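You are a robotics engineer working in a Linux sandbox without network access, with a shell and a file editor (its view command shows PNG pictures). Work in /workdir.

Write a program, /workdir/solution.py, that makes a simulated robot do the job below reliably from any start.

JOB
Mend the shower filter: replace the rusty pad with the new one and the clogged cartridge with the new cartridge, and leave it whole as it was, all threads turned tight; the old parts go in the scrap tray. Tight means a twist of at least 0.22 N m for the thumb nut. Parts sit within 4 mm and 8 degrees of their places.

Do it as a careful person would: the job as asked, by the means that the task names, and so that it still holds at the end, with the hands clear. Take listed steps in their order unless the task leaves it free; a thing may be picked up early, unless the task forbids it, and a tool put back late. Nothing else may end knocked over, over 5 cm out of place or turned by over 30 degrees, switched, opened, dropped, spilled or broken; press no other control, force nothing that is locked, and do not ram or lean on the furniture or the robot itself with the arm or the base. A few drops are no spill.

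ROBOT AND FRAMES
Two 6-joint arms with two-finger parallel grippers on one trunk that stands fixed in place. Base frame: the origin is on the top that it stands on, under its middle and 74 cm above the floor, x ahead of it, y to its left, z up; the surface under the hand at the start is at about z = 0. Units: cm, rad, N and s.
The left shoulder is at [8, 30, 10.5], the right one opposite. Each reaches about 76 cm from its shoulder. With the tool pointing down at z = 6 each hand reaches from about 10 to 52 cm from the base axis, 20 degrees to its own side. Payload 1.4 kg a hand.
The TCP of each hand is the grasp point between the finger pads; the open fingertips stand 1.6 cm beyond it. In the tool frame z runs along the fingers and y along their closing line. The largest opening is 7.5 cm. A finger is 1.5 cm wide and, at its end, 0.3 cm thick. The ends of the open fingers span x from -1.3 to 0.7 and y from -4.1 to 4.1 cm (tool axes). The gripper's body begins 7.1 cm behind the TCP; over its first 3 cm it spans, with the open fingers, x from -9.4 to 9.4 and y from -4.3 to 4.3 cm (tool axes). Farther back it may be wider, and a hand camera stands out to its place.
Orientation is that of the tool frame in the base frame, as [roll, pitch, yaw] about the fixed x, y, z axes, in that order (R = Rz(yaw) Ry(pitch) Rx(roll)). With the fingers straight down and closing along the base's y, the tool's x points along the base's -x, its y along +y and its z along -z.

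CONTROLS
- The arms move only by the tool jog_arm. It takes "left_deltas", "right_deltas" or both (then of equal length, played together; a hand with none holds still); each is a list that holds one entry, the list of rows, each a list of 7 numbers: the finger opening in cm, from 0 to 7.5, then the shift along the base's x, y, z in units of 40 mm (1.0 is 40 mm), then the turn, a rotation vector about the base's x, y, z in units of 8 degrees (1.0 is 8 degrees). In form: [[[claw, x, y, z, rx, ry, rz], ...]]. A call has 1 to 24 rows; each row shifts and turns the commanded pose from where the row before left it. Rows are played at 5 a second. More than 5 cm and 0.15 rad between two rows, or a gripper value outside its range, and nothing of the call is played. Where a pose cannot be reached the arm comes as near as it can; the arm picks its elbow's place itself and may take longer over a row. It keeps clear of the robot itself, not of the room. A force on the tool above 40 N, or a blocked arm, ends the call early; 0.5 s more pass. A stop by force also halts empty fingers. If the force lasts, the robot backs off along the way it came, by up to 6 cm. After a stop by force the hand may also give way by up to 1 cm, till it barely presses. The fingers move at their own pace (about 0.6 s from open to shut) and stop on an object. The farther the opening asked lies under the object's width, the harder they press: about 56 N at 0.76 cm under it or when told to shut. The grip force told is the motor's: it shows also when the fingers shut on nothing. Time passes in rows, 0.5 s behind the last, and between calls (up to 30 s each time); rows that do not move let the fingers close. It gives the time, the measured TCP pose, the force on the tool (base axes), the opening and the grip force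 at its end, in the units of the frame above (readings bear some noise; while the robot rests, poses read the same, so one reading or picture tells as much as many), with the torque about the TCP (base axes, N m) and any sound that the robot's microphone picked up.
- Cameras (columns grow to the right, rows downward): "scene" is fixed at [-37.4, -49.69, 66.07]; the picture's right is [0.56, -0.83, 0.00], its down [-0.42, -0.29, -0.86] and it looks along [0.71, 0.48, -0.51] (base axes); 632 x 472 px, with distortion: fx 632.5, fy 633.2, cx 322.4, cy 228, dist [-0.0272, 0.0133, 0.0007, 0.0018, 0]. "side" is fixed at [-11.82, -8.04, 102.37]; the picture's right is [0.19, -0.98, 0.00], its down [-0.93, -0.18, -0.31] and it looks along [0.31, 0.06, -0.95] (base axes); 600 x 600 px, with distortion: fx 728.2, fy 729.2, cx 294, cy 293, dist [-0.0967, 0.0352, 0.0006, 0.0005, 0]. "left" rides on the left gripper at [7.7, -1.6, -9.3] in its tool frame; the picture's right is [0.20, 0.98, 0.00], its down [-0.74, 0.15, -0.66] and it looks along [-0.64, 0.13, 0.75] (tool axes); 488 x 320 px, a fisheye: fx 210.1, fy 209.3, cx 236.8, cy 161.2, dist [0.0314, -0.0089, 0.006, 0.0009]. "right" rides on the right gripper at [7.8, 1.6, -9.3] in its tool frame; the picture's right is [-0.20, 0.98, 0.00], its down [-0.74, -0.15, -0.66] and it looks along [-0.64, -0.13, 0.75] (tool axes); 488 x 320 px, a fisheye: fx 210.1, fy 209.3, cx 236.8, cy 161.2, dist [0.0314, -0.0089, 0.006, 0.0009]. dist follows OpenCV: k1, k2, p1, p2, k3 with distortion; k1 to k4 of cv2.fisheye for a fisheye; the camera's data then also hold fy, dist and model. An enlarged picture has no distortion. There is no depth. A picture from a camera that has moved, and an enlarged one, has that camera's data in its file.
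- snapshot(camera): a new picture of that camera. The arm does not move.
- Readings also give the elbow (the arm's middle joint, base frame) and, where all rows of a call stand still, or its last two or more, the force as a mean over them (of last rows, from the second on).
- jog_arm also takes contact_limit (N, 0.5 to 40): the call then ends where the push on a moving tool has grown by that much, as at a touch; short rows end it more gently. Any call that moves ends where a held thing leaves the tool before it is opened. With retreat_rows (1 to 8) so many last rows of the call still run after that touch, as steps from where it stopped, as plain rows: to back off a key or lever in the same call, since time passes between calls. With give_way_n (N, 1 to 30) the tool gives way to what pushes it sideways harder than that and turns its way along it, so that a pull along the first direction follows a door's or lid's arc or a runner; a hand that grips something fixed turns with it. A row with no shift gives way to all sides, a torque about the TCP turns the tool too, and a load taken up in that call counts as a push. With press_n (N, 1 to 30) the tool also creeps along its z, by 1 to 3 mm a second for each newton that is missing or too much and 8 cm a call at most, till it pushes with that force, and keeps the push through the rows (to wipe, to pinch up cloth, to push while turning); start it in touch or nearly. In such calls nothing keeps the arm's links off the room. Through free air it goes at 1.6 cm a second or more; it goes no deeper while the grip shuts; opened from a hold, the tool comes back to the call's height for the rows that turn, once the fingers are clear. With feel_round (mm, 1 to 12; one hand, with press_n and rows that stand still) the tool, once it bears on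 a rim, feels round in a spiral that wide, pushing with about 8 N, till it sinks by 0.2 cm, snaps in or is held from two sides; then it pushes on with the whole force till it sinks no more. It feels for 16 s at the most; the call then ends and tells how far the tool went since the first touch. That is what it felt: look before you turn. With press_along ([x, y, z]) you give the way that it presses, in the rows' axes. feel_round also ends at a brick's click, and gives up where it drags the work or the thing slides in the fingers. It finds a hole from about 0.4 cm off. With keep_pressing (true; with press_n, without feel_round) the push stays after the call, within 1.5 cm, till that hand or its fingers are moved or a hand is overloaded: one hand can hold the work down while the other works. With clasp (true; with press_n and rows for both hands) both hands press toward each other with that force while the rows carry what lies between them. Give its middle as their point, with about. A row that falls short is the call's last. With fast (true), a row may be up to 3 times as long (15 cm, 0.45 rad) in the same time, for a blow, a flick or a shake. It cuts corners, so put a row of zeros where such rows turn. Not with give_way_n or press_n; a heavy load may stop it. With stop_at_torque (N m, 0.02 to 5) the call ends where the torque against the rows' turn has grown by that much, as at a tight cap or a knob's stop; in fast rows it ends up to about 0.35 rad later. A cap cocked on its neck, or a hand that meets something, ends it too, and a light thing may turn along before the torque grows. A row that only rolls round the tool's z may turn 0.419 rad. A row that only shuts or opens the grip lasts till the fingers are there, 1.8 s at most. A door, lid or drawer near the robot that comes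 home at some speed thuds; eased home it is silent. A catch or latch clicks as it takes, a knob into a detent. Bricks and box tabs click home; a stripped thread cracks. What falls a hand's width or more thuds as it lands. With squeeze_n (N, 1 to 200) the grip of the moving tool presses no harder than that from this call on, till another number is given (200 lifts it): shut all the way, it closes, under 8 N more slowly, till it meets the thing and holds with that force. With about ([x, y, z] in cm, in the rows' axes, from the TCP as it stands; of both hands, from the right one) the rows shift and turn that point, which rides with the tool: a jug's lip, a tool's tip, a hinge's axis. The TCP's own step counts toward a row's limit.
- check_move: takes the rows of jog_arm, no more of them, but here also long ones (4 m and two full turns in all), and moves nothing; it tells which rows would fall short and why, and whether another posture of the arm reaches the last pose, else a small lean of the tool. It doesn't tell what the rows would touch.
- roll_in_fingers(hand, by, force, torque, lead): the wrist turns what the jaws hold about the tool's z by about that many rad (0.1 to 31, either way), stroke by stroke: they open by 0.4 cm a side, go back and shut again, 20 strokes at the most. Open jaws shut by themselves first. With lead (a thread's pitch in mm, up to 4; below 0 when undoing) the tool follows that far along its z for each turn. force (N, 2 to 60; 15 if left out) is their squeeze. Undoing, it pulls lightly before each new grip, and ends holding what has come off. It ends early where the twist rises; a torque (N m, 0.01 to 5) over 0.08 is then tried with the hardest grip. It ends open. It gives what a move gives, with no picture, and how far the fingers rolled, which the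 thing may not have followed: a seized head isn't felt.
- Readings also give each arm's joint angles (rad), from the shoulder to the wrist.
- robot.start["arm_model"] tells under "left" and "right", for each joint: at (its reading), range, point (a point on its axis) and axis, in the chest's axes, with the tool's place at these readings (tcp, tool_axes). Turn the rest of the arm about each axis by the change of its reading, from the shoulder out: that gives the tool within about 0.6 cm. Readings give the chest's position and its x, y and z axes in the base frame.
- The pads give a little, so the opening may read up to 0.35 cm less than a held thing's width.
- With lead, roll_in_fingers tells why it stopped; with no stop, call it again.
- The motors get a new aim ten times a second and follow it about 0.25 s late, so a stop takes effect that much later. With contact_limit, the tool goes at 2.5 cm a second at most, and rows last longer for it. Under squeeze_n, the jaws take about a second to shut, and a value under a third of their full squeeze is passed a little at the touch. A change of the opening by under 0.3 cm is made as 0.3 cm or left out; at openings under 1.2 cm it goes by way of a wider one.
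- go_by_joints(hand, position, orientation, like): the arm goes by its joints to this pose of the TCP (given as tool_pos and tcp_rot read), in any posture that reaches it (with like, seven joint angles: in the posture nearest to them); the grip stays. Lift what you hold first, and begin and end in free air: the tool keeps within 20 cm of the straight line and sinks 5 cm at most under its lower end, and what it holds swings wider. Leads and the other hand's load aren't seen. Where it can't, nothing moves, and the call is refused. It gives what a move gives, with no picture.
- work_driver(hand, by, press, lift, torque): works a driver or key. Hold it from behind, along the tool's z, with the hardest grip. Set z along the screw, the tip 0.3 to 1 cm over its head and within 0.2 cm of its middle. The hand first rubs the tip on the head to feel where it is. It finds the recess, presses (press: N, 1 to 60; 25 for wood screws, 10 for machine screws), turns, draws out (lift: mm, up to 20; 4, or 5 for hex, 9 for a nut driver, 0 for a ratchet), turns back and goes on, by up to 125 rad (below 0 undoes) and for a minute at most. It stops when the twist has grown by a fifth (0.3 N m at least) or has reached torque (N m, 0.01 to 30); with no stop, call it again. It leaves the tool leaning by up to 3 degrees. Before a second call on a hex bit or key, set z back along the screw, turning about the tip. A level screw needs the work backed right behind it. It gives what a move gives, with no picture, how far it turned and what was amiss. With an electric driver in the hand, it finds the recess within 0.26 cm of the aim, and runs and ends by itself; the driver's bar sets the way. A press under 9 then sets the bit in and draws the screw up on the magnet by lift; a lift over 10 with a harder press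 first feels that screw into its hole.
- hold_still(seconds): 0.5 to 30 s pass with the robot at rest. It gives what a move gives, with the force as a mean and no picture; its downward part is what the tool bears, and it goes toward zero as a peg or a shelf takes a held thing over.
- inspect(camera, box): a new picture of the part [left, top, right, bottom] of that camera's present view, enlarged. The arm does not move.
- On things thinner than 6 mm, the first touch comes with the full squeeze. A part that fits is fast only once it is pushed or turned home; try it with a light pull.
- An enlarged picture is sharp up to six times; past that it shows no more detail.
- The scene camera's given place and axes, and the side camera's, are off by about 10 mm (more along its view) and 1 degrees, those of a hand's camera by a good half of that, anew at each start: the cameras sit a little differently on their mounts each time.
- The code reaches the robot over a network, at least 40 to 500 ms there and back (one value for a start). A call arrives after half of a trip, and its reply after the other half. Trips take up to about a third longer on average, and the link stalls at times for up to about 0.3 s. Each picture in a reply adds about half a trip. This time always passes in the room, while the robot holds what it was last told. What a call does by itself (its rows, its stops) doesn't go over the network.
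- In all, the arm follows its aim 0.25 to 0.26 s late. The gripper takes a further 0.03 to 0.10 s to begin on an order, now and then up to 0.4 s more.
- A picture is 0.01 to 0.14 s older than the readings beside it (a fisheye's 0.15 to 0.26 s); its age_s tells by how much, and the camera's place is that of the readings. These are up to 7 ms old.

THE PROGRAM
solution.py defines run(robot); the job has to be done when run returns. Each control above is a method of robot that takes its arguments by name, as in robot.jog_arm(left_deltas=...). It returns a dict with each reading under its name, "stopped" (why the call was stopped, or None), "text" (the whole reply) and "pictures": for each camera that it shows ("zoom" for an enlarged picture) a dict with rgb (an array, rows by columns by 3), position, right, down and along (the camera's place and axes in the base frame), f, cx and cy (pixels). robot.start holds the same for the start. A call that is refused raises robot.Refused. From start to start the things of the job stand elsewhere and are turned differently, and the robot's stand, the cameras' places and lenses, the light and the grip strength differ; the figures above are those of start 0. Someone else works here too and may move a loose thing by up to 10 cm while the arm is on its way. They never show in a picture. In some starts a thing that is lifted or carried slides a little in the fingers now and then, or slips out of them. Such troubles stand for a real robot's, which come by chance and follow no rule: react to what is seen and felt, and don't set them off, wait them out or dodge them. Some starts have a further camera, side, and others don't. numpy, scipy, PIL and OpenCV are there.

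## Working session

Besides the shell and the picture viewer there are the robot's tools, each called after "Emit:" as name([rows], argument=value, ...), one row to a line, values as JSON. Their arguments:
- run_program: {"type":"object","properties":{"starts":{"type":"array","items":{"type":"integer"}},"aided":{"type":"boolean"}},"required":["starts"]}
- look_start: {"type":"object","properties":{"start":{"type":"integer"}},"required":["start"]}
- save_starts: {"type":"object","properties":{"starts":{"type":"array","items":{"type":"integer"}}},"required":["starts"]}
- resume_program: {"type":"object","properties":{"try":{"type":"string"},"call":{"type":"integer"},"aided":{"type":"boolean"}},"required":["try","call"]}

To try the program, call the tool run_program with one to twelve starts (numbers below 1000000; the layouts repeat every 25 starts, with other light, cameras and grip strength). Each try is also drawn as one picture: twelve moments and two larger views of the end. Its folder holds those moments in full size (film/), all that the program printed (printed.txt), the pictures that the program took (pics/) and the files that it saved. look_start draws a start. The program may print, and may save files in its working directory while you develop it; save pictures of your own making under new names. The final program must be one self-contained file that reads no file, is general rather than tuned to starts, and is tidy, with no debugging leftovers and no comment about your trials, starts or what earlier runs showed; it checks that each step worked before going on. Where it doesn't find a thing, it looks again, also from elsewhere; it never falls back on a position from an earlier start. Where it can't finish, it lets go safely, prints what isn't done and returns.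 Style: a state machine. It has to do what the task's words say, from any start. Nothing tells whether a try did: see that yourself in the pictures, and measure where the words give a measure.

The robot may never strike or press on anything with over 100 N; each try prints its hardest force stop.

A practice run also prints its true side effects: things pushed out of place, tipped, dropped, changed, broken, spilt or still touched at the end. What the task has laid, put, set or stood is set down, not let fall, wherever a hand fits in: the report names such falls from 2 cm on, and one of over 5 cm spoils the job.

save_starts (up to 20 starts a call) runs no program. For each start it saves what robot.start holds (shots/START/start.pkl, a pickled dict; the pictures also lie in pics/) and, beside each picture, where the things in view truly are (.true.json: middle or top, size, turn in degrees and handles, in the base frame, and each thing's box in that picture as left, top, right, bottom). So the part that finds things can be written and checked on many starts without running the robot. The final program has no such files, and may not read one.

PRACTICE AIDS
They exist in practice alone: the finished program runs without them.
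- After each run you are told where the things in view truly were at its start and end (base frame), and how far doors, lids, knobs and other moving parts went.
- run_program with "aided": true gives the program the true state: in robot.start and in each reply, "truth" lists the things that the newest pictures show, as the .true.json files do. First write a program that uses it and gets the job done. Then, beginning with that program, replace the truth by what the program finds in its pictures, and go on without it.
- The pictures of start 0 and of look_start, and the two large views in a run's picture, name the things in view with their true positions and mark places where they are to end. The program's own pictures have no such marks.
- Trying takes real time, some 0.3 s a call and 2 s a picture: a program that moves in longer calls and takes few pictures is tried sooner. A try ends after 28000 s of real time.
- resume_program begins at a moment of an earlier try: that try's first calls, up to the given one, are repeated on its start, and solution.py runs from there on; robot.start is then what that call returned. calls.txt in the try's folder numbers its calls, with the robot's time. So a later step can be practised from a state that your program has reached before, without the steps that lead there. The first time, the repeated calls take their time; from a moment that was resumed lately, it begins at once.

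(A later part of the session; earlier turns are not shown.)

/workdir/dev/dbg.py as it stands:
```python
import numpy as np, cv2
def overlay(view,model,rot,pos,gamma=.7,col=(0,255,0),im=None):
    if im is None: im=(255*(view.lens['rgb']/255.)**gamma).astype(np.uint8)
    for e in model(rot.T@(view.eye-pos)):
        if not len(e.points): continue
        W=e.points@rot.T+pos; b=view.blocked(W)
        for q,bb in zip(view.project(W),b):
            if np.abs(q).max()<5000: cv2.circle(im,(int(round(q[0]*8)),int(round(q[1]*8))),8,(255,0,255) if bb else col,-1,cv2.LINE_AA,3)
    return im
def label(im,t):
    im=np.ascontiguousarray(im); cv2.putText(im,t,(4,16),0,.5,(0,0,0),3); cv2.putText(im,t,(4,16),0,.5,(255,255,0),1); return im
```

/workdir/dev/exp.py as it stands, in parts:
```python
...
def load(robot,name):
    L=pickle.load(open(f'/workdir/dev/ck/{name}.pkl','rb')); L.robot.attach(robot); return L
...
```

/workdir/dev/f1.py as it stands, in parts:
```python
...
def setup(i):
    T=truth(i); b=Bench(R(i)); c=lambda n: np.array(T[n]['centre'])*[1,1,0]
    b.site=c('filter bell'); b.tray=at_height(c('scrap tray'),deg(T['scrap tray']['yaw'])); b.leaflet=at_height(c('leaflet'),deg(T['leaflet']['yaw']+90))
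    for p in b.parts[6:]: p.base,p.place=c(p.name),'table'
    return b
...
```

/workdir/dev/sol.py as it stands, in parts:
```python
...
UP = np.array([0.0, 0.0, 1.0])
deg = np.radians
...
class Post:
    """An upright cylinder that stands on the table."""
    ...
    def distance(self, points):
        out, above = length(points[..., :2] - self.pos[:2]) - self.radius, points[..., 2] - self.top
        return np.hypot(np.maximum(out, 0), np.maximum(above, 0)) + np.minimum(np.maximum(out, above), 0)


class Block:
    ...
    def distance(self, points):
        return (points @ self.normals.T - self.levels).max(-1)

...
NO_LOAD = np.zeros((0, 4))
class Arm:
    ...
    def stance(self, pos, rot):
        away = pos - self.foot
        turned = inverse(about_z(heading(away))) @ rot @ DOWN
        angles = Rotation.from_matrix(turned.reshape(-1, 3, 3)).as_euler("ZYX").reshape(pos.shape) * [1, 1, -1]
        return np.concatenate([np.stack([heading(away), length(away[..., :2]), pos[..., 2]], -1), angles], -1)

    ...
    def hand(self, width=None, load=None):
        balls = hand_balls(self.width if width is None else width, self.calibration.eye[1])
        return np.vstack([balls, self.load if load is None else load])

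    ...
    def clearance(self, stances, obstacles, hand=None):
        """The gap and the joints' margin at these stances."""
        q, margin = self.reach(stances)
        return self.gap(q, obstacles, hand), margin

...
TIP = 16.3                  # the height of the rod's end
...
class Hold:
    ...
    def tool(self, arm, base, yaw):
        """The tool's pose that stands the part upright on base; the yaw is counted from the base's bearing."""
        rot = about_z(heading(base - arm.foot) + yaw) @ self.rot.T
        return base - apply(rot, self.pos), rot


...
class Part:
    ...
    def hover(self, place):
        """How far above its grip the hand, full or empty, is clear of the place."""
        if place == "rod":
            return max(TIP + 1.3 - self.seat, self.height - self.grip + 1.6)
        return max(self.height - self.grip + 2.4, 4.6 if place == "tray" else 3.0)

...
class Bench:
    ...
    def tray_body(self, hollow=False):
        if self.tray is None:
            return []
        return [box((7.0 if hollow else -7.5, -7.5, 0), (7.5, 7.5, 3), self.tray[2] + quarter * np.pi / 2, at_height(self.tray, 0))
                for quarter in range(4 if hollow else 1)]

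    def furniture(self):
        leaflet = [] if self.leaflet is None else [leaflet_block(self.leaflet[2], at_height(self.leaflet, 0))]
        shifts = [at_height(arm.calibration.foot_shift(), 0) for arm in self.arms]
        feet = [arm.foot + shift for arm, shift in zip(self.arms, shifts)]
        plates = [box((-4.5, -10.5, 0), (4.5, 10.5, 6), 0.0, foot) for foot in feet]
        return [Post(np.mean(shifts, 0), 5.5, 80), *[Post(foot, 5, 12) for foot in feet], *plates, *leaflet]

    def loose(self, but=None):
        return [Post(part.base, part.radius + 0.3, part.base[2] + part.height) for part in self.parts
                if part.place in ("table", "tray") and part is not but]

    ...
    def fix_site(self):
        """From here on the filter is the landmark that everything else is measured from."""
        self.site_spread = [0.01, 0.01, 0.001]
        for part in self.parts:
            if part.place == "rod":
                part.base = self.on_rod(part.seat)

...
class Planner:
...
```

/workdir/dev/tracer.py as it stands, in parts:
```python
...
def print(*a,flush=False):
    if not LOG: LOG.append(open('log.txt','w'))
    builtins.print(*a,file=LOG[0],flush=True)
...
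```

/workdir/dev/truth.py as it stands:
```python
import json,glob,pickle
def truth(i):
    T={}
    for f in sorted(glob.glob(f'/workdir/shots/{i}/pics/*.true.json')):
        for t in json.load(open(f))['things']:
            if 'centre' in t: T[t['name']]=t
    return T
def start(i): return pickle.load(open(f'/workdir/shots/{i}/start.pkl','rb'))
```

```bash
cd /workdir/dev; cat src/80_job.py; cat tracer.py devsol.py
```

```text
# ---------------------------------------------------------------- the job

TIGHT = 0.45                # N m beyond the joints' friction, with a good margin over what is asked
NUT_TRAVEL = 0.78           # from its seat to the end of the thread
MOST_SETBACKS = 20
AIMS = np.vstack([np.zeros(3), np.zeros(3), circle(0.2, 0, 5)[0], circle(0.38, 0, 8)[0]])


class Job:
    """The state machine. Each state is a method that does one step, checks it and returns the next state."""

    def __init__(self, robot):
        self.robot, self.bench = robot, Bench(robot)
        self.planner = Planner(self.bench)
        self.nut, ring, self.bell, disc, old_cartridge, old_pad, new_pad, new_cartridge = self.bench.parts
        self.scrap = [old_cartridge, old_pad]
        self.wanted = [new_pad, new_cartridge, disc, self.bell, ring, self.nut]
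        self.stage, self.move, self.tight, self.setbacks = self.calibrate, None, False, 0

    def step(self, state):
        try:
            return state()
        except (Trouble, self.robot.Refused) as trouble:
            print(f"{state.__name__}: {trouble}")
            self.setbacks += 1
            return self.recover if self.setbacks <= MOST_SETBACKS else self.give_up

    # ---- getting to know the bench

    def calibrate(self):
        bench = self.bench
        for arm in bench.arms:
            for stance in (REST, *LOOKOUTS[:3]):
                bench.go(arm, stance)
                if bench.sight_fingers(arm):
                    break
            else:
                raise Trouble(f"the {arm.side} camera does not make out its fingers")
        bench.find_filter()
        for arm in bench.arms:
            bench.make_way(arm)
            bench.sight_all_round(arm, 3, careful=True)
        bench.fix_site()
        self.stage = self.survey
        return self.survey

    def survey(self):
        self.bench.survey()
        self.stage = self.refine
        return self.refine

    def refine(self):
        """Calibrates the arms in the postures in which they will work at the rod."""
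        bench = self.bench
        for arm in bench.arms:
            bench.make_way(arm)
            bench.sight_all_round(arm, 4)
            for stance in self.planner.working_stances(arm):
                arm.travel_to(stance)
                bench.sight_filter(arm)
        self.planner.keep_room_for(self.bell)
        self.stage = self.choose
        return self.choose

    # ---- what comes next

    def next_step(self):
        """The part that is to be moved next and its goal, as they follow from where the parts are."""
        stack = sorted((part for part in self.bench.parts if part.place == "rod"), key=lambda part: part.seat + part.height)
        for part in self.scrap:
            if part.place not in ("rod", "tray"):
                return part, "tray"
        if stack != self.wanted[:len(stack)]:
            return stack[-1], "tray" if stack[-1] in self.scrap else "table"
        if len(stack) < len(self.wanted):
            return self.wanted[len(stack)], "rod"
        return (None, None) if self.tight else (self.nut, "table")

    def choose(self):
        self.move = None
        if self.bench.missing():
            return self.find
        part, goal = self.next_step()
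        if part is None:
            return self.check
        self.move = self.planner.move(part, goal)
        if self.move is None:
            raise Trouble(f"neither hand gets the {part.name} to the {goal}")
        return self.take

    def find(self):
        for part in self.bench.parts:
            if part.place == "unknown" and part.base is not None:
                self.bench.search_near(part)
        self.bench.survey()
        return self.choose

    # ---- taking a part

    def take(self):
        part, arm, hold = self.move.part, self.move.arm, self.move.hold
        yaw, hover = self.planner.best_yaw(arm, part, hold, part.base, part.place), part.hover(part.place)
        self.bench.make_way(arm)
        arm.grip(part.opening)
        arm.travel(*hold.tool(arm, part.base + hover * UP, yaw))
        if part is self.nut and part.place == "rod":
            return self.unscrew
        if part.place == "rod":
            arm.settle(*hold.tool(arm, part.base + hover * UP, yaw), 0.25, 2)
            arm.lower(*hold.tool(arm, part.base + 0.25 * UP, yaw))
        for rise, span in ((hover, 2.5), (0.25, 0.7)) if part.place != "rod" else ():
            arm.lower(*hold.tool(arm, part.base + rise * UP, yaw))
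            seen = look_at(arm, part, part.base, span)
            if seen is None or length(seen - part.base) > span + 0.2:
                self.withdraw()
                part.base, part.place = (part.base, "unknown") if seen is None else (seen, part.place)
                return self.choose
            part.base = seen
            arm.line(*hold.tool(arm, seen + rise * UP, yaw), rest=0)
        self.close(part.base, yaw)
        return self.lift

    def close(self, base, yaw):
        """Shuts the fingers on the part that stands on base."""
        part, arm, hold = self.move.part, self.move.arm, self.move.hold
        arm.settle(*hold.tool(arm, base, yaw), 0.14, 3)
        arm.grip(0, part.squeeze)
        if not -(1.3 if part.soft else 0.45) < arm.width - 2 * part.radius < 0.3:
            raise Trouble(f"the fingers shut to {arm.width:.1f} cm, which is not on the {part.name}")

    def bear(self, hold):
        self.move.hold, arm = hold, self.move.arm
        arm.load, arm.load_width = self.move.part.balls(hold), arm.width

    def lift(self):
        part, arm, hold = self.move.part, self.move.arm, self.move.hold
        pos, rot = arm.pose()
        if part is not self.nut or part.place != "rod":
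            hold = Hold(hold.rot, rot.T @ (part.base - pos) * [1, 0, 1])
        self.bear(hold)
        clear = part.base[2] + part.hover(part.place) if part.place != "table" else part.base[2] + 3
        part.place = "hand"
        for _ in range(8):
            if self.held_base()[2] > clear - 0.3:
                return self.thread if self.move.goal == "rod" else self.set_down
            arm.rise(min(4.0, clear + 0.2 - self.held_base()[2]), step=1.5)
        raise Trouble(f"the {part.name} does not come free")

    def held_base(self):
        pos, rot = self.move.arm.pose()
        return pos + rot @ self.move.hold.pos

    def measure(self):
        """Sees how the part sits in the fingers; tells whether the picture showed it."""
        hold = look_in_fingers(self.move.arm, self.move.part, self.move.hold)
        if hold is not None:
            self.bear(hold)
        return hold is not None

    def withdraw(self):
        """Takes the hand, full or empty, straight up till it is clear of the place where it worked."""
        part, base = self.move.part, self.held_base()
        at_rod = length(base - self.bench.on_rod(base[2])) < 2
        clear = part.seat + part.hover("rod") if at_rod else part.hover("tray" if self.bench.in_tray(base) else "table")
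        if base[2] < clear:
            self.move.arm.rise(clear + 0.4 - base[2], step=2.0)

    # ---- setting it down

    def set_down(self):
        move, part, arm = self.move, self.move.part, self.move.arm
        yaw = self.planner.best_yaw(arm, part, move.hold, move.target, move.goal)
        arm.travel(*move.hold.tool(arm, move.target + part.hover(move.goal) * UP, yaw))
        arm.snapshot()
        self.measure()
        pos, rot = move.hold.tool(arm, move.target + 1.5 * UP, yaw)
        arm.lower(pos, rot)
        arm.settle(pos, rot, 0.2, 2)
        if not arm.touch_down(3.0):
            raise Trouble(f"the {part.name} finds nothing to stand on")
        self.release(move.goal)
        seen = look_at(arm, part, part.base, 1.0)
        part.base, part.place = (part.base, "unknown") if seen is None else (seen, part.place)
        return self.choose

    def release(self, place):
        part, arm = self.move.part, self.move.arm
        part.base, part.place = self.held_base(), place
        arm.grip(part.opening)
        self.withdraw()

    def lay_aside(self):
        """Sends the held part to the table, where it will be taken anew."""
        self.withdraw()
        self.measure()
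        self.planner.redirect(self.move, "table")
        return self.set_down

    # ---- putting it on the rod

    def thread(self):
        move, part, arm = self.move, self.move.part, self.move.arm
        yaw = self.planner.best_yaw(arm, part, move.hold, self.bench.on_rod(part.seat), "rod")
        arm.travel(*self.planner.beside_rod(move, yaw))
        if not self.measure():
            raise Trouble(f"the {part.name} does not show in the fingers")
        self.check_hold()
        arm.line(*move.hold.tool(arm, self.bench.on_rod(TIP + 1.2), yaw))
        for gate in part.gates:
            self.pass_gate(gate, yaw)
        return self.screw if part is self.nut else self.seat

    def check_hold(self):
        move = self.move
        slid = move.grasp.rot.T @ (move.hold.pos + move.part.grip * (move.hold.rot - move.grasp.rot)[:, 2] - move.grasp.pos)
        if lean_of(move.grasp.rot.T @ move.hold.rot) > deg(12) or abs(slid[0]) > 1.0 or slid[2] > move.part.grip + 0.8:
            raise Trouble(f"the {move.part.name} has slid too far in the fingers")

    def pass_gate(self, gate, yaw):
        """Gets the part's base past a height at which it may catch, aiming ever farther round the rod's axis."""
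        move, arm = self.move, self.move.arm
        rim = gate
        for aim in AIMS:
            for rise in (0.9, 0.65, 0.4):
                arm.line(*move.hold.tool(arm, self.bench.on_rod(gate + rise) + aim, yaw), step=1.5, rest=2)
            for _ in range(3):
                miss = at_height(self.bench.on_rod(0) + aim - self.held_base(), 0)
                if length(miss) > 0.07:
                    arm.shift(miss, rest=2)
            arm.rise(gate - 0.85 - self.held_base()[2], step=0.4, rest=2)
            if move.part is not self.bell:
                self.measure()
            rim = max(rim, self.held_base()[2])
            if self.held_base()[2] < rim - 0.3 and (move.part is not self.nut or self.held_by_rod()):
                return
            arm.rise(1.6)
            if move.part is not self.bell:
                self.measure()
                self.check_hold()
        raise Trouble(f"the {move.part.name} does not go on the rod")

    def held_by_rod(self):
        """Tries the part from side to side; on the rod it does not follow."""
        arm, places = self.move.arm, []
        side = unit(at_height(arm.pose()[1][:, 1], 0))
        for way in (0.5, -1.0, 0.5):
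            arm.shift(way * side, rest=2)
            places.append(self.held_base() @ side)
        return np.ptp(places) < 0.6

    def seat(self):
        part, arm = self.move.part, self.move.arm
        while self.held_base()[2] > part.seat + 1.8:
            before = self.held_base()[2]
            arm.rise(-min(2.5, before - part.seat - 1.3), step=1.2)
            if before - self.held_base()[2] < 0.2:
                raise Trouble(f"the {part.name} sticks on the rod")
        if not arm.touch_down(3.5) or self.held_base()[2] > part.seat + 1.2:
            raise Trouble(f"the {part.name} does not reach its seat")
        self.release("rod")
        part.base = self.bench.on_rod(part.seat)
        look_at(arm, part, part.base, 0.5)
        return self.choose

    # ---- the nut

    def grip_nut(self, height, yaw):
        arm, axis = self.move.arm, self.bench.on_rod(height)
        arm.grip(2 * self.nut.radius + 1.2)
        arm.swing(axis, yaw, rest=0)
        self.close(axis, yaw)

    def unscrew(self):
        arm, nut, axis = self.move.arm, self.nut, self.bench.on_rod(0)
        stroke = self.planner.stroke(arm, nut, self.move.hold)
        arm.settle(*self.move.hold.tool(arm, nut.base + nut.hover("rod") * UP, stroke.entry), 0.25, 2)
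        arm.lower(*self.move.hold.tool(arm, nut.base, stroke.entry))
        self.tight = False
        for _ in range(int(deg(9 * 360) / stroke.span)):
            self.grip_nut(nut.base[2], stroke.low)
            before, pull = arm.pose()[0][2], 0.6 * (nut.base[2] > nut.seat + NUT_TRAVEL / 2)
            arm.swing(axis, stroke.high, rise=pull, rest=2)
            if pull and arm.pose()[0][2] - before > 0.35:
                arm.swing(axis, stroke.entry, rise=0.8)
                return self.lift
            if pull:
                arm.rise(-0.55, rest=0)
            nut.base[2] = min(nut.base[2] + PITCH * stroke.span / deg(360), nut.seat + NUT_TRAVEL)
        raise Trouble("the thumb nut does not come off")

    def screw(self):
        """Runs the nut down until the twist rises, then tightens it in small steps."""
        arm, nut, axis = self.move.arm, self.nut, self.bench.on_rod(0)
        stroke = self.planner.stroke(arm, nut, self.move.hold)
        arm.swing(axis, stroke.low, rest=2)
        nut.base, nut.place = self.bench.on_rod(nut.seat + NUT_TRAVEL), "rod"
        self.move.hold, idle, snug = self.move.grasp, [arm.torque[2]], False
        for _ in range(int(deg(10 * 360) / stroke.span)):
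            self.grip_nut(nut.base[2], stroke.high)
            if not snug:
                if len(idle) < 4:
                    arm.rise(-0.15, rest=0)
                snug = bool(arm.swing(axis, stroke.low, rest=2, stop_at_torque=0.2))
                idle += [] if snug else [arm.torque[2]]
                snug = snug or arm.torque[2] > np.median(idle) + 0.2
                nut.base[2] = max(nut.base[2] - PITCH * stroke.span / deg(360), nut.seat)
                continue
            twists = []
            while arm.yaw_at(axis) > stroke.low and len(twists) < 50 and not self.tight:
                arm.swing(axis, arm.yaw_at(axis) - deg(3), rest=2)
                twists.append(arm.torque[2] - np.median(idle))
                self.tight = min([0, *twists][-2:]) > TIGHT and arm.width > 2 * nut.radius - 0.5
            if self.tight:
                arm.swing(axis, arm.yaw_at(axis) + deg(3), rest=0)
                arm.grip(nut.opening)
                arm.swing(axis, stroke.entry)
                self.withdraw()
                look_at(arm, nut, self.bench.on_rod(nut.seat), 0.5)
                return self.choose
            snug = twists[-1] > 0.15
        raise Trouble("the thumb nut does not get tight")

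    # ---- the end

    def check(self):
        for arm in self.bench.arms:
            self.bench.go(arm, REST)
        print("The filter is mended.")
        return None

    def recover(self):
        """Frees the hand, and goes on from what is then known."""
        if self.move is not None:
            part, arm = self.move.part, self.move.arm
            if len(arm.load):
                return self.lay_aside
            if part.place == "hand":
                part.base, part.place = self.held_base(), "unknown"
            arm.grip(part.opening)
            self.withdraw()
        return self.stage

    def give_up(self):
        print("Not done.")
        return None


def run(robot):
    job = Job(robot)
    state = job.calibrate
    while state is not None:
        state = job.step(state)
"""dev wrapper: logs looks and states, keeps views, pickles the job at each state"""
from harness import *
import harness, sol, time
from sol import *
np.set_printoptions(precision=2,suppress=True,linewidth=220)
P=None; JOB=None; MAXSET=4
import builtins
LOG=[]
def print(*a,flush=False):
    if not LOG: LOG.append(open('log.txt','w'))
    builtins.print(*a,file=LOG[0],flush=True)
def both(*a): print(*a); builtins.print(*a)
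sol.print=lambda *a: both('!!',P.n,*a)
def T(n):
    t=P.truth.get(n) if P else None
    return t
def tinfo(n,base=None,h=0):
    t=T(n)
    if t is None: return ''
    c=np.array(t['centre'],float)
    return ' | true %s tilt %s'%(c,t['tilt'])+('' if base is None else ' err %s'%(base+h/2*UP-c))
_fit=sol.fit_edges; FITS=[]
def fit_edges(view,model,*a,**k):
    f=_fit(view,model,*a,**k); FITS.append((view,model,f)); return f
sol.fit_edges=fit_edges
def bestfit():
    return max(FITS,key=lambda x:x[2].score) if FITS else None
def store(tag,**k):
    b=bestfit()
    if b is None: return '-'
    v,m,f=b; keep(v,tag,rot=f.rot,pos=f.pos,n=P.n,truth={a:dict(t) for a,t in P.truth.items()},**k)
    return 'v%d %.2f/%d'%(len(harness.VIEWS)-1,f.score,f.count)
_look_at=sol.look_at
def look_at(arm,part,base,span,*a,**k):
    FITS.clear(); r=_look_at(arm,part,base,span,*a,**k); s=store('at '+part.name,name=part.name,base=np.array(base),span=span,pose=arm.pose(),width=arm.width)
    print('   look',arm.side[0],part.name,s,'NONE' if r is None else 'at %s moved %s'%(r,r-base),tinfo(part.name,r,part.height)); return r
sol.look_at=look_at
_lif=sol.look_in_fingers
def look_in_fingers(arm,part,hold):
    FITS.clear(); r=_lif(arm,part,hold); pos,rot=arm.pose(); s=store('in '+part.name,name=part.name,hold=(hold.rot,hold.pos),pose=(pos,rot),width=arm.width)
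    h=r or hold; c=pos+rot@(h.pos+part.height/2*h.rot[:,2])
    print('   hand',arm.side[0],part.name,s,'NONE' if r is None else 'shift %s turn %s'%(hold.rot.T@(r.pos-hold.pos),np.degrees(turn_of(hold.rot.T@r.rot))[:2]),'w',arm.width,tinfo(part.name,c)); return r
sol.look_in_fingers=look_in_fingers
def wrapm(cls,name,after):
    f=getattr(cls,name)
    def g(self,*a,**k):
        FITS.clear(); r=f(self,*a,**k); after(self,r,*a,**k); return r
    g.__name__=name; setattr(cls,name,g)
def st(arm):
    s=arm.stance(*arm.pose()); return '(%.0f,%.0f,%.0f,%.0f,%.0f)'%(np.degrees(s[0]),s[1],s[2],np.degrees(s[3]),np.degrees(s[4]))
def _sf(b,r,arm,site=None):
    x=bestfit(); s=store('filter')
    print('   sight',arm.side[0],st(arm),s,r,'tip off mm',None if b.site is None else (x[2].pos+16*x[2].rot[:,2]-b.on_rod(16))*10,np.round(x[2].shares,2))
wrapm(Bench,'sight_filter',_sf)
wrapm(Bench,'sight_fingers',lambda b,r,arm: print('   fingers',arm.side[0],store('fingers'),r))
_fs=sol.find_square
def find_square(view,model,*a):
    FITS.clear(); r=_fs(view,model,*a)
    if FITS: print('   square',model.__name__,store(model.__name__),None if r is None else table_pose(r),[(round(f.score,2),f.count) for v,m,f in FITS],tinfo('leaflet' if 'leaf' in model.__name__ else 'scrap tray'))
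    return r
sol.find_square=find_square
wrapm(Arm,'touch_down',lambda arm,r,d: print('   touch',r,'base',JOB.held_base(),'F',arm.force))
_snap=Arm.snapshot
def snapshot(arm):
    v=_snap(arm); keep(v,'snap',n=P.n,truth={a:dict(t) for a,t in P.truth.items()},pose=arm.pose(),width=arm.width); print('   snap',arm.side[0],st(arm),'v%d'%(len(harness.VIEWS)-1)); return v
Arm.snapshot=snapshot
_jog=Arm.jog
def jog(arm,rows,**k):
    r=_jog(arm,rows,**k)
    if r: print('   STOP',arm.side[0],P.n,r,st(arm))
    t=P.last['text']
    for l in t.split('\n'):
        if not l.startswith(('t:','left','right','chest')): print('   TEXT',P.n,l[:200])
    return r
Arm.jog=jog
_swing=Arm.swing; SW=[]
def swing(arm,axis,yaw,rise=0.0,**k):
    z=arm.pose()[0][2]; y=arm.yaw_at(axis); r=_swing(arm,axis,yaw,rise,**k)
    if arm.claw==0: SW.append('%.0f/%.2f/%.2f'%(np.degrees(arm.yaw_at(axis)-y),arm.pose()[0][2]-z,arm.torque[2])+('!' if r else ''))
    return r
Arm.swing=swing
_rise=Arm.rise
def rise(arm,h,**k):
    p=arm.pose()[0]; r=_rise(arm,h,**k)
    if len(arm.load) and h<-.7: print('   sink %.2f'%h,'did',arm.pose()[0]-p,'base-rod',JOB.held_base()-JOB.bench.on_rod(0),'F',arm.force)
    return r
Arm.rise=rise
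wrapm(Job,'held_by_rod',lambda j,r: print('   held_by_rod',r,'base',j.held_base()-j.bench.on_rod(0)))
_shift=Arm.shift
def shift(arm,way,**k):
    p=arm.pose()[0]; r=_shift(arm,way,**k)
    if way[2]==0: print('   shift',way,'did',arm.pose()[0]-p,'F',arm.force)
    return r
Arm.shift=shift
def drive(robot,ck=None,stop=None,first=None):
    global P,JOB
    LOG.clear(); harness.VIEWS.clear()
    if ck:
        JOB,name=pickle.load(open(ck,'rb')); P=JOB.robot; P.attach(robot); state=getattr(JOB,first or name)
    else:
        P=Proxy(robot); JOB=Job(P); state=JOB.calibrate
    t0=time.time(); c0=time.process_time(); print('clock',time.strftime('%H:%M:%S'))
    try:
        while state is not None:
            m=JOB.move; name=state.__name__
            if name!='choose':
                print('[%d t%.0f real%.0f cpu%.0f] %s'%(P.n,P.last['t'],time.time()-t0,time.process_time()-c0,name),*([m.part.name,m.arm.side,'%s>%s'%(m.part.place,m.goal),m.target,'tilt %.0f'%np.degrees(np.arctan2(m.grasp.rot[2,0],-m.grasp.rot[2,2]))] if name=='take' else []),flush=True)
            pickle.dump((JOB,name),open('ck_%04d_%s.pkl'%(P.n,name),'wb'))
            if stop and stop(JOB,name): break
            if JOB.setbacks>MAXSET: break
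            state=JOB.step(state)
            if SW: print('   swings',' '.join(SW),tinfo('thumb nut')); SW.clear()
            if name in('calibrate',): print('   site',JOB.bench.site,tinfo('filter bell'))
        both('end: calls',P.n,'t',P.last['t'],'real %.0f cpu %.0f'%(time.time()-t0,time.process_time()-c0),'setbacks',JOB.setbacks)
    except Exception: both(traceback.format_exc())
    finally: dump(P)
import sys; sys.path.insert(0,'/workdir/dev')
import tracer
def run(robot): tracer.drive(robot)
```

```bash
cd /workdir/dev; nproc; free -g | head -2; ls ../runs | tail -12; cat f1.py; cat harness.py; grep -n "^\[" ../runs/029_start0/log.txt | cut -c1-130 | head -70
```

```text
2
               total        used        free      shared  buff/cache   available
Mem:               3           0           3           0           0           3
024_start0
025_start0
026_start0
026_start1
027_start2
028_start0
029_start0
029_start1
029_start10
029_start2
029_start3
029_start5
import sys,time
from sol import *
from truth import *
np.set_printoptions(precision=1,suppress=True,linewidth=200)
class R:
    def __init__(s,i): s.start=start(i)
def setup(i):
    T=truth(i); b=Bench(R(i)); c=lambda n: np.array(T[n]['centre'])*[1,1,0]
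    b.site=c('filter bell'); b.tray=at_height(c('scrap tray'),deg(T['scrap tray']['yaw'])); b.leaflet=at_height(c('leaflet'),deg(T['leaflet']['yaw']+90))
    for p in b.parts[6:]: p.base,p.place=c(p.name),'table'
    return b
if __name__=='__main__':
  for i in eval(sys.argv[1]):
    b=setup(i); P=Planner(b); nut,ring,bell,disc,oc,op,npad,nc=b.parts; t0=time.time(); out=[]
    m=P.move(bell,'table'); P.kept_free=[Post(m.target,bell.radius,bell.height)] if m else []
    for part,goal in [(nut,'table'),(ring,'table'),(bell,'table'),(disc,'table'),(oc,'tray'),(op,'tray'),(npad,'rod'),(nc,'rod'),(disc,'rod'),(bell,'rod'),(ring,'rod'),(nut,'rod')]:
        if part is bell: P.kept_free=[]
        for k in range(3):
            m=P.move(part,goal)
            if m is None: out.append('!!!'+part.name+'>'+goal); part.place=goal; part.base=np.array([90,90,0.]); break
            src=b.on_rod(part.seat) if part.place=='rod' else part.base
            e0=P.ease(m.arm,part,m.hold,src[None],part.place)[0]; e1=P.ease(m.arm,part,m.hold,m.target[None],m.goal)[0]
            tilt=round(np.degrees(m.arm.stance(*m.hold.tool(m.arm,src,0.))[4]))
            s='%s%s:%s%d(%.0f/%.1f,%.0f/%.1f)'%(part.name.split()[0][0],part.name.split()[1][:3],m.arm.side[0],tilt,np.degrees(YAWS[e0.argmax()]),e0.max(),np.degrees(YAWS[e1.argmax()]),e1.max())+('>%.0f,%.0f'%tuple(m.target[:2]) if m.goal=='table' else '')
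            if part is nut and goal=='table': k=P.stroke(m.arm,nut,m.hold); s+=str(np.degrees([k.low,k.high,k.entry]))
            out.append(s); part.base,part.place=m.target,m.goal
            if m.goal==goal: break
    print(i,b.site[:2],'%.0fs'%(time.time()-t0),' '.join(out),flush=True)
"""dev harness: logging proxy, checkpoints, overlays"""
import sys,pickle,os,time,traceback; sys.path.insert(0,'/workdir/dev')
import numpy as np, cv2
import sol
from dbg import *
np.set_printoptions(precision=2,suppress=True,linewidth=220)
class Proxy:
    def __init__(s,robot): s.r=robot; s.start=robot.start; s.Refused=robot.Refused; s.n=0; s.log=[]; s.truth={}; s.last=robot.start; s.see(robot.start)
    def see(s,r):
        t=r.get('truth')
        if t:
            for x in (t if isinstance(t,list) else t.values()):
                if isinstance(x,dict) and 'centre' in x: s.truth[x['name']]=x
    def __getstate__(s): return dict(n=s.n,truth=s.truth)
    def __setstate__(s,d): s.__dict__.update(d)
    def attach(s,robot): s.r=robot; s.start=robot.start; s.Refused=robot.Refused; s.log=[]; s.last=robot.start
    def __getattr__(s,name):
        if name.startswith('_') or name in ('r','log','start'): raise AttributeError(name)
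        f=getattr(s.r,name)
        def call(**k):
            r=f(**k); s.n+=1; s.see(r); s.last=r if 't' in r else s.last
            s.log.append((s.n,name,k,{a:b for a,b in r.items() if a!='pictures'}))
            return r
        return call
    def T(s,n): return np.array(s.truth[n]['centre'],float)
VIEWS=[]
def keep(view,tag,**k): VIEWS.append(dict(pic=view.lens,eye=view.eye,axes=view.axes,tag=tag,**k))
def dump(p): pickle.dump(VIEWS,open('views.pkl','wb')); pickle.dump(p.log,open('calls.pkl','wb'))
2:[0 t0 real0 cpu0] calibrate
15:[22 t35 real36 cpu2] survey
36:[42 t68 real73 cpu7] refine
53:[78 t137 real138 cpu10] take thumb nut right rod>table [ 22.  -38.5   0. ] tilt 25
54:[80 t144 real143 cpu10] unscrew
56:[198 t409 real500 cpu11] lift
57:[199 t410 real502 cpu11] set_down
62:[210 t422 real522 cpu12] take sealing ring left rod>table [32.5 31.5  0. ] tilt 25
63:[217 t437 real533 cpu12] lift
64:[218 t438 real536 cpu12] set_down
69:[231 t453 real556 cpu13] take filter bell right rod>table [ 43.  -38.5   0. ] tilt 30
70:[242 t471 real572 cpu13] lift
71:[246 t478 real590 cpu13] set_down
76:[260 t495 real616 cpu13] take spreader disc left rod>table [22.  31.5  0. ] tilt 25
77:[267 t510 real627 cpu13] lift
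78:[269 t513 real631 cpu13] set_down
83:[282 t527 real648 cpu14] take clogged cartridge left rod>tray [28.78 14.67  0.4 ] tilt 25
84:[292 t543 real660 cpu14] lift
85:[295 t549 real666 cpu14] set_down
90:[309 t564 real685 cpu15] take rusty pad left rod>table [29. 42.  0.] tilt -20
91:[319 t580 real697 cpu15] lift
92:[323 t586 real706 cpu15] set_down
97:[337 t603 real727 cpu16] take rusty pad left table>tray [22.39 15.05  0.4 ] tilt 25
100:[348 t617 real739 cpu16] lift
101:[349 t619 real741 cpu16] set_down
106:[362 t633 real764 cpu16] take new pad right table>rod [22.35 -4.61  4.  ] tilt -20
109:[373 t649 real776 cpu16] lift
110:[374 t651 real778 cpu16] thread
117:[389 t669 real799 cpu17] seat
125:[404 t688 real830 cpu17] take new cartridge right table>rod [22.35 -4.61  6.  ] tilt 25
127:[409 t695 real837 cpu17] find
130:[412 t697 real840 cpu17] take new cartridge right table>rod [22.35 -4.61  6.  ] tilt 25
133:[423 t709 real851 cpu17] lift
134:[424 t711 real854 cpu17] thread
139:[433 t724 real874 cpu17] seat
146:[445 t739 real893 cpu18] take spreader disc left table>rod [22.35 -4.61 12.  ] tilt 25
149:[457 t757 real905 cpu18] lift
150:[458 t759 real907 cpu18] thread
154:[466 t772 real921 cpu18] seat
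158:[474 t779 real931 cpu18] take filter bell right table>rod [22.35 -4.61  4.  ] tilt 30
161:[487 t798 real948 cpu18] lift
162:[489 t801 real953 cpu18] thread
166:[501 t824 real1009 cpu18] seat
169:[509 t832 real1022 cpu19] take sealing ring left table>rod [22.35 -4.61 14.2 ] tilt 25
172:[520 t847 real1036 cpu19] lift
173:[521 t849 real1038 cpu19] thread
177:[529 t861 real1054 cpu19] seat
180:[536 t867 real1064 cpu19] take thumb nut right table>rod [22.35 -4.61 15.1 ] tilt 25
183:[547 t883 real1078 cpu19] lift
184:[548 t885 real1081 cpu19] thread
197:[569 t912 real1123 cpu19] screw
204:[736 t1270 real1653 cpu20] check
```

```bash
cd /workdir/dev; cat > f2.py <<'E'
import sys,time,glob,pickle
import tracer
from sol import *
np.set_printoptions(precision=3,suppress=True,linewidth=200)
for d in sorted(glob.glob('../runs/029_*')):
    f=sorted(glob.glob(d+'/ck_*.pkl'))[-1]; J,n=pickle.load(open(f,'rb'))
    for a in J.bench.arms: print(d[-10:],a.side[0],a.calibration.values[6:9],a.calibration.values[9:15],a.calibration.values[21:27],a.calibration.values[27:])
print(a.chain.low,a.chain.high,a.chain.zero)
E
python3 f2.py; cat truth.py | head -20
```

```text
import json,glob,pickle
def truth(i):
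    T={}
    for f in sorted(glob.glob(f'/workdir/shots/{i}/pics/*.true.json')):
        for t in json.load(open(f))['things']:
            if 'centre' in t: T[t['name']]=t
    return T
def start(i): return pickle.load(open(f'/workdir/shots/{i}/start.pkl','rb'))Traceback (most recent call last):
  File "/workdir/dev/f2.py", line 7, in <module>
    for a in J.bench.arms: print(d[-10:],a.side[0],a.calibration.values[6:9],a.calibration.values[9:15],a.calibration.values[21:27],a.calibration.values[27:])
                           ~~~~~^^^^^^^^^^^^^^^^^^^^^^^^^^^^^^^^^^^^^^^^^^^^^^^^^^^^^^^^^^^^^^^^^^^^^^^^^^^^^^^^^^^^^^^^^^^^^^^^^^^^^^^^^^^^^^^^^^^^^^^^^^^^^^
  File "/workdir/dev/tracer.py", line 13, in <lambda>
    sol.print=lambda *a: both('!!',P.n,*a)
                                   ^^^
AttributeError: 'NoneType' object has no attribute 'n'
```

```bash
cd /workdir/dev; sed -i 's/^from sol import \*/from sol import *\nfrom builtins import print/' f2.py; python3 f2.py; rm -f log.txt
```

```text
029_start0 l [-0.161 -0.085 -0.796] [ 0.01  -0.    -0.024  0.067  0.041  0.036] [ 0.003 -0.001 -0.002 -0.003  0.007 -0.002] [-0.002  0.012  0.008  0.022 -0.002  0.001]
029_start0 r [ 0.377  0.137 -0.646] [-0.01  -0.002 -0.019  0.085 -0.036  0.017] [ 0.006 -0.003  0.01   0.004  0.017 -0.003] [-0.002  0.004  0.009  0.002  0.011  0.001]
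029_start1 l [-0.051 -0.513 -0.029] [ 0.     0.005 -0.022 -0.043 -0.001 -0.041] [ 0.001 -0.002 -0.002 -0.003 -0.     0.001] [-0.001 -0.    -0.002  0.001 -0.    -0.002]
029_start1 r [0.051 0.512 0.025] [-0.007  0.007 -0.    -0.017  0.018 -0.072] [ 0.002 -0.002 -0.    -0.001  0.001 -0.002] [-0.002 -0.001 -0.001 -0.001 -0.    -0.005]
29_start10 l [ 0.053 -0.038  0.079] [-0.     0.023  0.02   0.019 -0.006  0.038] [-0.001 -0.005 -0.008 -0.001 -0.001  0.011] [-0.004 -0.015  0.005  0.012  0.01  -0.   ]
29_start10 r [ 0.509  0.233 -1.257] [ 0.008  0.023 -0.039  0.079 -0.008  0.006] [-0.001 -0.009 -0.006  0.003 -0.     0.009] [-0.019 -0.012  0.011  0.012  0.012  0.014]
029_start2 l [-0.607 -0.291  0.423] [-0.003 -0.018  0.012 -0.074  0.018 -0.046] [-0.004  0.009  0.005 -0.004  0.002 -0.005] [ 0.003  0.015  0.002 -0.009  0.009 -0.009]
029_start2 r [ 0.4    0.292 -0.178] [-0.018  0.    -0.012 -0.023 -0.037 -0.023] [ 0.007  0.003  0.001 -0.002 -0.002  0.002] [ 0.003  0.004  0.011  0.001  0.004 -0.013]
029_start3 l [ 0.03  -0.208  0.06 ] [-0.046 -0.     0.042  0.073 -0.025  0.017] [-0.005 -0.    -0.017  0.001 -0.001 -0.005] [0.001 0.001 0.008 0.004 0.011 0.006]
029_start3 r [ 0.019 -0.383 -0.475] [ 0.039  0.001 -0.021  0.015  0.027  0.036] [-0.002 -0.001  0.005 -0.002 -0.004 -0.002] [0.005 0.005 0.    0.012 0.009 0.005]
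029_start5 l [-0.081 -0.1    0.068] [ 0.01   0.013 -0.021 -0.045 -0.023  0.002] [ 0.003  0.002 -0.001 -0.003 -0.002 -0.002] [-0.004  0.002  0.002  0.001  0.001  0.002]
029_start5 r [0.098 0.11  0.291] [-0.001  0.01   0.008 -0.012 -0.009  0.016] [-0.002  0.006  0.    -0.002 -0.     0.009] [ 0.003  0.004 -0.002  0.006  0.007  0.001]
[-2.548 -1.501  0.07  -1.501  0.07  -2.024] [2.984 2.024 3.019 1.501 3.072 2.024] [0.009 0.459 1.284 1.432 1.563 0.009]
```

```bash
cd /workdir/dev; cat > f3.py <<'E'
import sys,time
from sol import *
import sol
from truth import *
from f1 import setup
np.set_printoptions(precision=2,suppress=True,linewidth=200)
Y=deg(np.arange(-180,180,5))
for i in range(25):
    b=setup(i); b.fix_site(); P=Planner(b); pad=b.parts[5]
    for p in b.parts[:5]: p.place='hand'
    out=[]
    for tilt in (14,20,26,32):
        best=[]
        for arm in b.arms:
            arm.calibration.values[9+3]=float(sys.argv[1])
            hold=pad.hold(tilt)
            things=[*b.furniture(),*b.loose(pad),*b.tray_body()]
            heights=np.multiply.outer([0,pad.hover('rod')],UP)[:,None]
            st=arm.stance(*hold.tool(arm,pad.base+heights,Y))
            gap,margin=(e.min(0) for e in arm.clearance(st,things,arm.hand(pad.opening,NO_LOAD)))
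            m=np.where(gap>0.6,margin,-1); k=m.argmax(); best.append((m[k],arm.side[0],np.degrees(Y[k]),gap[k]))
        out.append('%d: '%tilt+' '.join('%s%.2f@%.0f(%.1f)'%(s,m,y,g) for m,s,y,g in best))
    print(i,b.site[:2],' | '.join(out))
arm=b.arms[0]
for tilt in (12,14,17,20,23,26,29,32):
    hold=pad.hold(tilt); pos,rot=hold.tool(arm,pad.base,0.); H=arm.hand(3.5,NO_LOAD); c=H[:,:3]@rot.T+pos
    d=Post(b.site,0.4,TIP).distance(c)-H[:,3]; print(tilt,d[18:].min(),H[18:][d[18:].argmin()])
E
python3 f3.py -0.08
```

```text
0 [23.5 -5. ] 14: l-0.07@-125(4.2) r-0.01@130(6.0) | 20: l0.02@-125(2.8) r0.04@130(5.2) | 26: l0.09@125(2.5) r0.08@130(3.5) | 32: l0.12@125(1.5) r0.13@130(1.9)
1 [ 28.5 -15. ] 14: l-0.41@-145(6.2) r-0.04@-130(3.7) | 20: l-0.20@-135(5.0) r0.02@-130(3.1) | 26: l-0.09@-130(3.9) r0.07@-130(2.7) | 32: l0.01@125(3.0) r0.11@-130(2.5)
2 [28.5 10. ] 14: l-0.01@-130(4.1) r-0.18@-130(2.5) | 20: l0.04@130(6.0) r-0.08@-130(1.9) | 26: l0.09@130(5.6) r0.01@-125(2.4) | 32: l0.13@130(5.2) r0.05@-125(2.3)
3 [23.5 -5. ] 14: l-0.07@-125(4.2) r-0.01@-130(2.9) | 20: l0.02@-125(2.8) r0.04@130(5.2) | 26: l0.09@125(6.8) r0.08@130(3.5) | 32: l0.12@125(6.3) r0.13@130(1.9)
4 [28.5 10. ] 14: l-0.01@130(4.2) r-0.18@130(5.6) | 20: l0.04@-130(5.6) r-0.08@-130(4.5) | 26: l0.09@-130(5.6) r0.01@125(4.5) | 32: l0.13@-130(5.5) r0.05@-125(2.5)
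5 [ 28.5 -15. ] 14: l-0.41@-145(6.4) r-0.04@130(6.4) | 20: l-0.20@-135(5.0) r0.02@130(5.7) | 26: l-0.09@-130(3.9) r0.07@130(5.2) | 32: l0.01@-125(2.8) r0.11@130(4.8)
6 [23.5 -5. ] 14: l-0.07@125(4.2) r-0.01@130(5.8) | 20: l0.02@125(3.5) r0.04@-130(4.9) | 26: l0.09@-125(1.6) r0.08@-130(4.4) | 32: l0.12@125(1.5) r0.13@-130(3.8)
7 [ 28.5 -15. ] 14: l-0.41@-145(4.4) r-0.04@-130(7.9) | 20: l-0.20@-135(4.8) r0.02@-130(7.9) | 26: l-0.09@-130(3.9) r0.07@-130(7.9) | 32: l0.01@-125(2.8) r0.11@-130(7.9)
8 [28.5 10. ] 14: l-0.01@-130(1.7) r-0.18@-130(5.5) | 20: l0.04@-130(0.7) r-0.08@130(0.6) | 26: l0.09@130(5.4) r0.01@-125(6.0) | 32: l0.13@130(5.1) r0.05@-125(5.9)
9 [23.5  5. ] 14: l-0.01@130(9.3) r-0.07@125(4.2) | 20: l0.04@130(9.5) r0.02@125(2.8) | 26: l0.08@130(8.9) r0.09@-125(4.1) | 32: l0.13@130(8.4) r0.12@-125(3.8)
10 [18.5  0. ] 14: l-0.03@130(8.0) r-0.03@-130(5.4) | 20: l0.03@125(8.1) r0.03@-125(4.7) | 26: l0.09@125(7.5) r0.09@-125(4.3) | 32: l0.14@125(7.0) r0.14@-125(3.9)
11 [ 28.5 -10. ] 14: l-0.18@-130(3.8) r-0.01@130(3.5) | 20: l-0.08@130(3.5) r0.04@-130(3.9) | 26: l0.01@125(2.7) r0.09@-130(3.7) | 32: l0.05@125(2.6) r0.13@-130(3.7)
12 [23.5 10. ] 14: l-0.04@130(7.4) r-0.11@130(3.5) | 20: l0.01@130(7.3) r-0.05@125(2.2) | 26: l0.06@130(7.0) r0.05@125(1.2) | 32: l0.10@130(6.7) r0.07@-125(6.1)
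13 [18.5 10. ] 14: l-0.06@-135(2.3) r-0.09@-130(1.4) | 20: l-0.02@-135(2.2) r-0.07@-120(0.9) | 26: l0.03@-135(1.9) r-0.58@155(0.7) | 32: l0.07@140(3.8) r-0.69@160(1.1)
14 [23.5 -5. ] 14: l-0.07@125(9.6) r-0.01@130(6.6) | 20: l0.02@125(10.2) r0.04@-130(6.3) | 26: l0.09@125(10.6) r0.08@-130(5.5) | 32: l0.12@125(11.0) r0.13@-130(4.7)
15 [ 28.5 -15. ] 14: l-0.41@145(10.9) r-0.04@130(6.4) | 20: l-0.20@135(10.4) r0.02@130(5.7) | 26: l-0.09@130(9.7) r0.07@130(5.2) | 32: l0.01@-125(2.8) r0.11@130(4.8)
16 [23.5  0. ] 14: l-0.03@125(4.4) r-0.03@125(5.1) | 20: l0.04@125(3.5) r0.04@125(3.8) | 26: l0.10@125(3.0) r0.10@125(2.3) | 32: l0.16@125(2.9) r0.16@125(1.0)
17 [18.5 10. ] 14: l-0.06@135(4.2) r-0.09@-130(5.4) | 20: l-0.02@135(4.3) r-0.01@-125(4.5) | 26: l0.03@135(4.4) r0.07@-125(3.5) | 32: l0.07@-140(1.4) r0.09@-125(2.5)
18 [23.5 -5. ] 14: l-0.07@-125(4.2) r-0.01@-130(8.6) | 20: l0.02@-125(2.8) r0.04@130(5.2) | 26: l0.09@125(7.5) r0.08@130(3.5) | 32: l0.12@125(7.2) r0.13@130(1.9)
19 [23.5 -5. ] 14: l-0.07@-125(4.2) r-0.01@-130(5.4) | 20: l0.02@-125(2.8) r0.04@-130(4.5) | 26: l0.09@-125(1.6) r0.08@-130(3.5) | 32: l0.12@125(3.5) r0.13@-130(2.5)
20 [18.5 -5. ] 14: l-0.05@125(7.0) r-0.03@130(1.9) | 20: l0.03@125(6.4) r0.03@-130(5.9) | 26: l0.10@125(6.0) r0.08@-130(5.4) | 32: l0.14@125(5.6) r0.13@-130(4.6)
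21 [23.5  0. ] 14: l-0.03@125(5.2) r-0.03@-125(2.2) | 20: l0.04@125(4.6) r0.04@-125(1.4) | 26: l0.10@125(4.0) r0.10@-125(0.8) | 32: l0.16@125(3.4) r0.16@-125(0.6)
22 [ 28.5 -15. ] 14: l-0.41@-145(6.4) r-0.04@130(6.4) | 20: l-0.20@-135(5.0) r0.02@130(5.8) | 26: l-0.09@-130(3.8) r0.07@130(5.3) | 32: l0.00@-125(2.8) r0.11@130(4.8)
23 [23.5 10. ] 14: l-0.04@130(8.1) r-0.11@130(3.5) | 20: l0.01@130(8.1) r-0.05@125(2.2) | 26: l0.06@130(8.2) r0.05@125(1.2) | 32: l0.10@-135(3.6) r0.07@-125(9.9)
24 [23.5  0. ] 14: l-0.03@-125(5.1) r-0.03@-125(7.9) | 20: l0.03@-125(3.8) r0.03@-125(7.3) | 26: l0.10@-125(2.3) r0.10@-125(6.6) | 32: l0.16@-125(1.0) r0.16@-125(6.1)
12 0.4755935839796588 [-1.2  0.  -7.7  1.9]
14 0.7593884111723801 [-1.2  0.  -7.7  1.9]
17 1.1788442919628048 [-1.2  0.  -7.7  1.9]
20 1.2064034010641995 [  4.5   -1.58 -11.8    1.5 ]
23 1.2631890136839639 [  4.5   -1.58 -11.8    1.5 ]
26 1.4302280775703666 [  4.5   -1.58 -11.8    1.5 ]
29 1.2845517534572988 [  8.5   -1.58 -10.2    2.4 ]
32 1.061940969040311 [  8.5   -1.58 -10.2    2.4 ]
```

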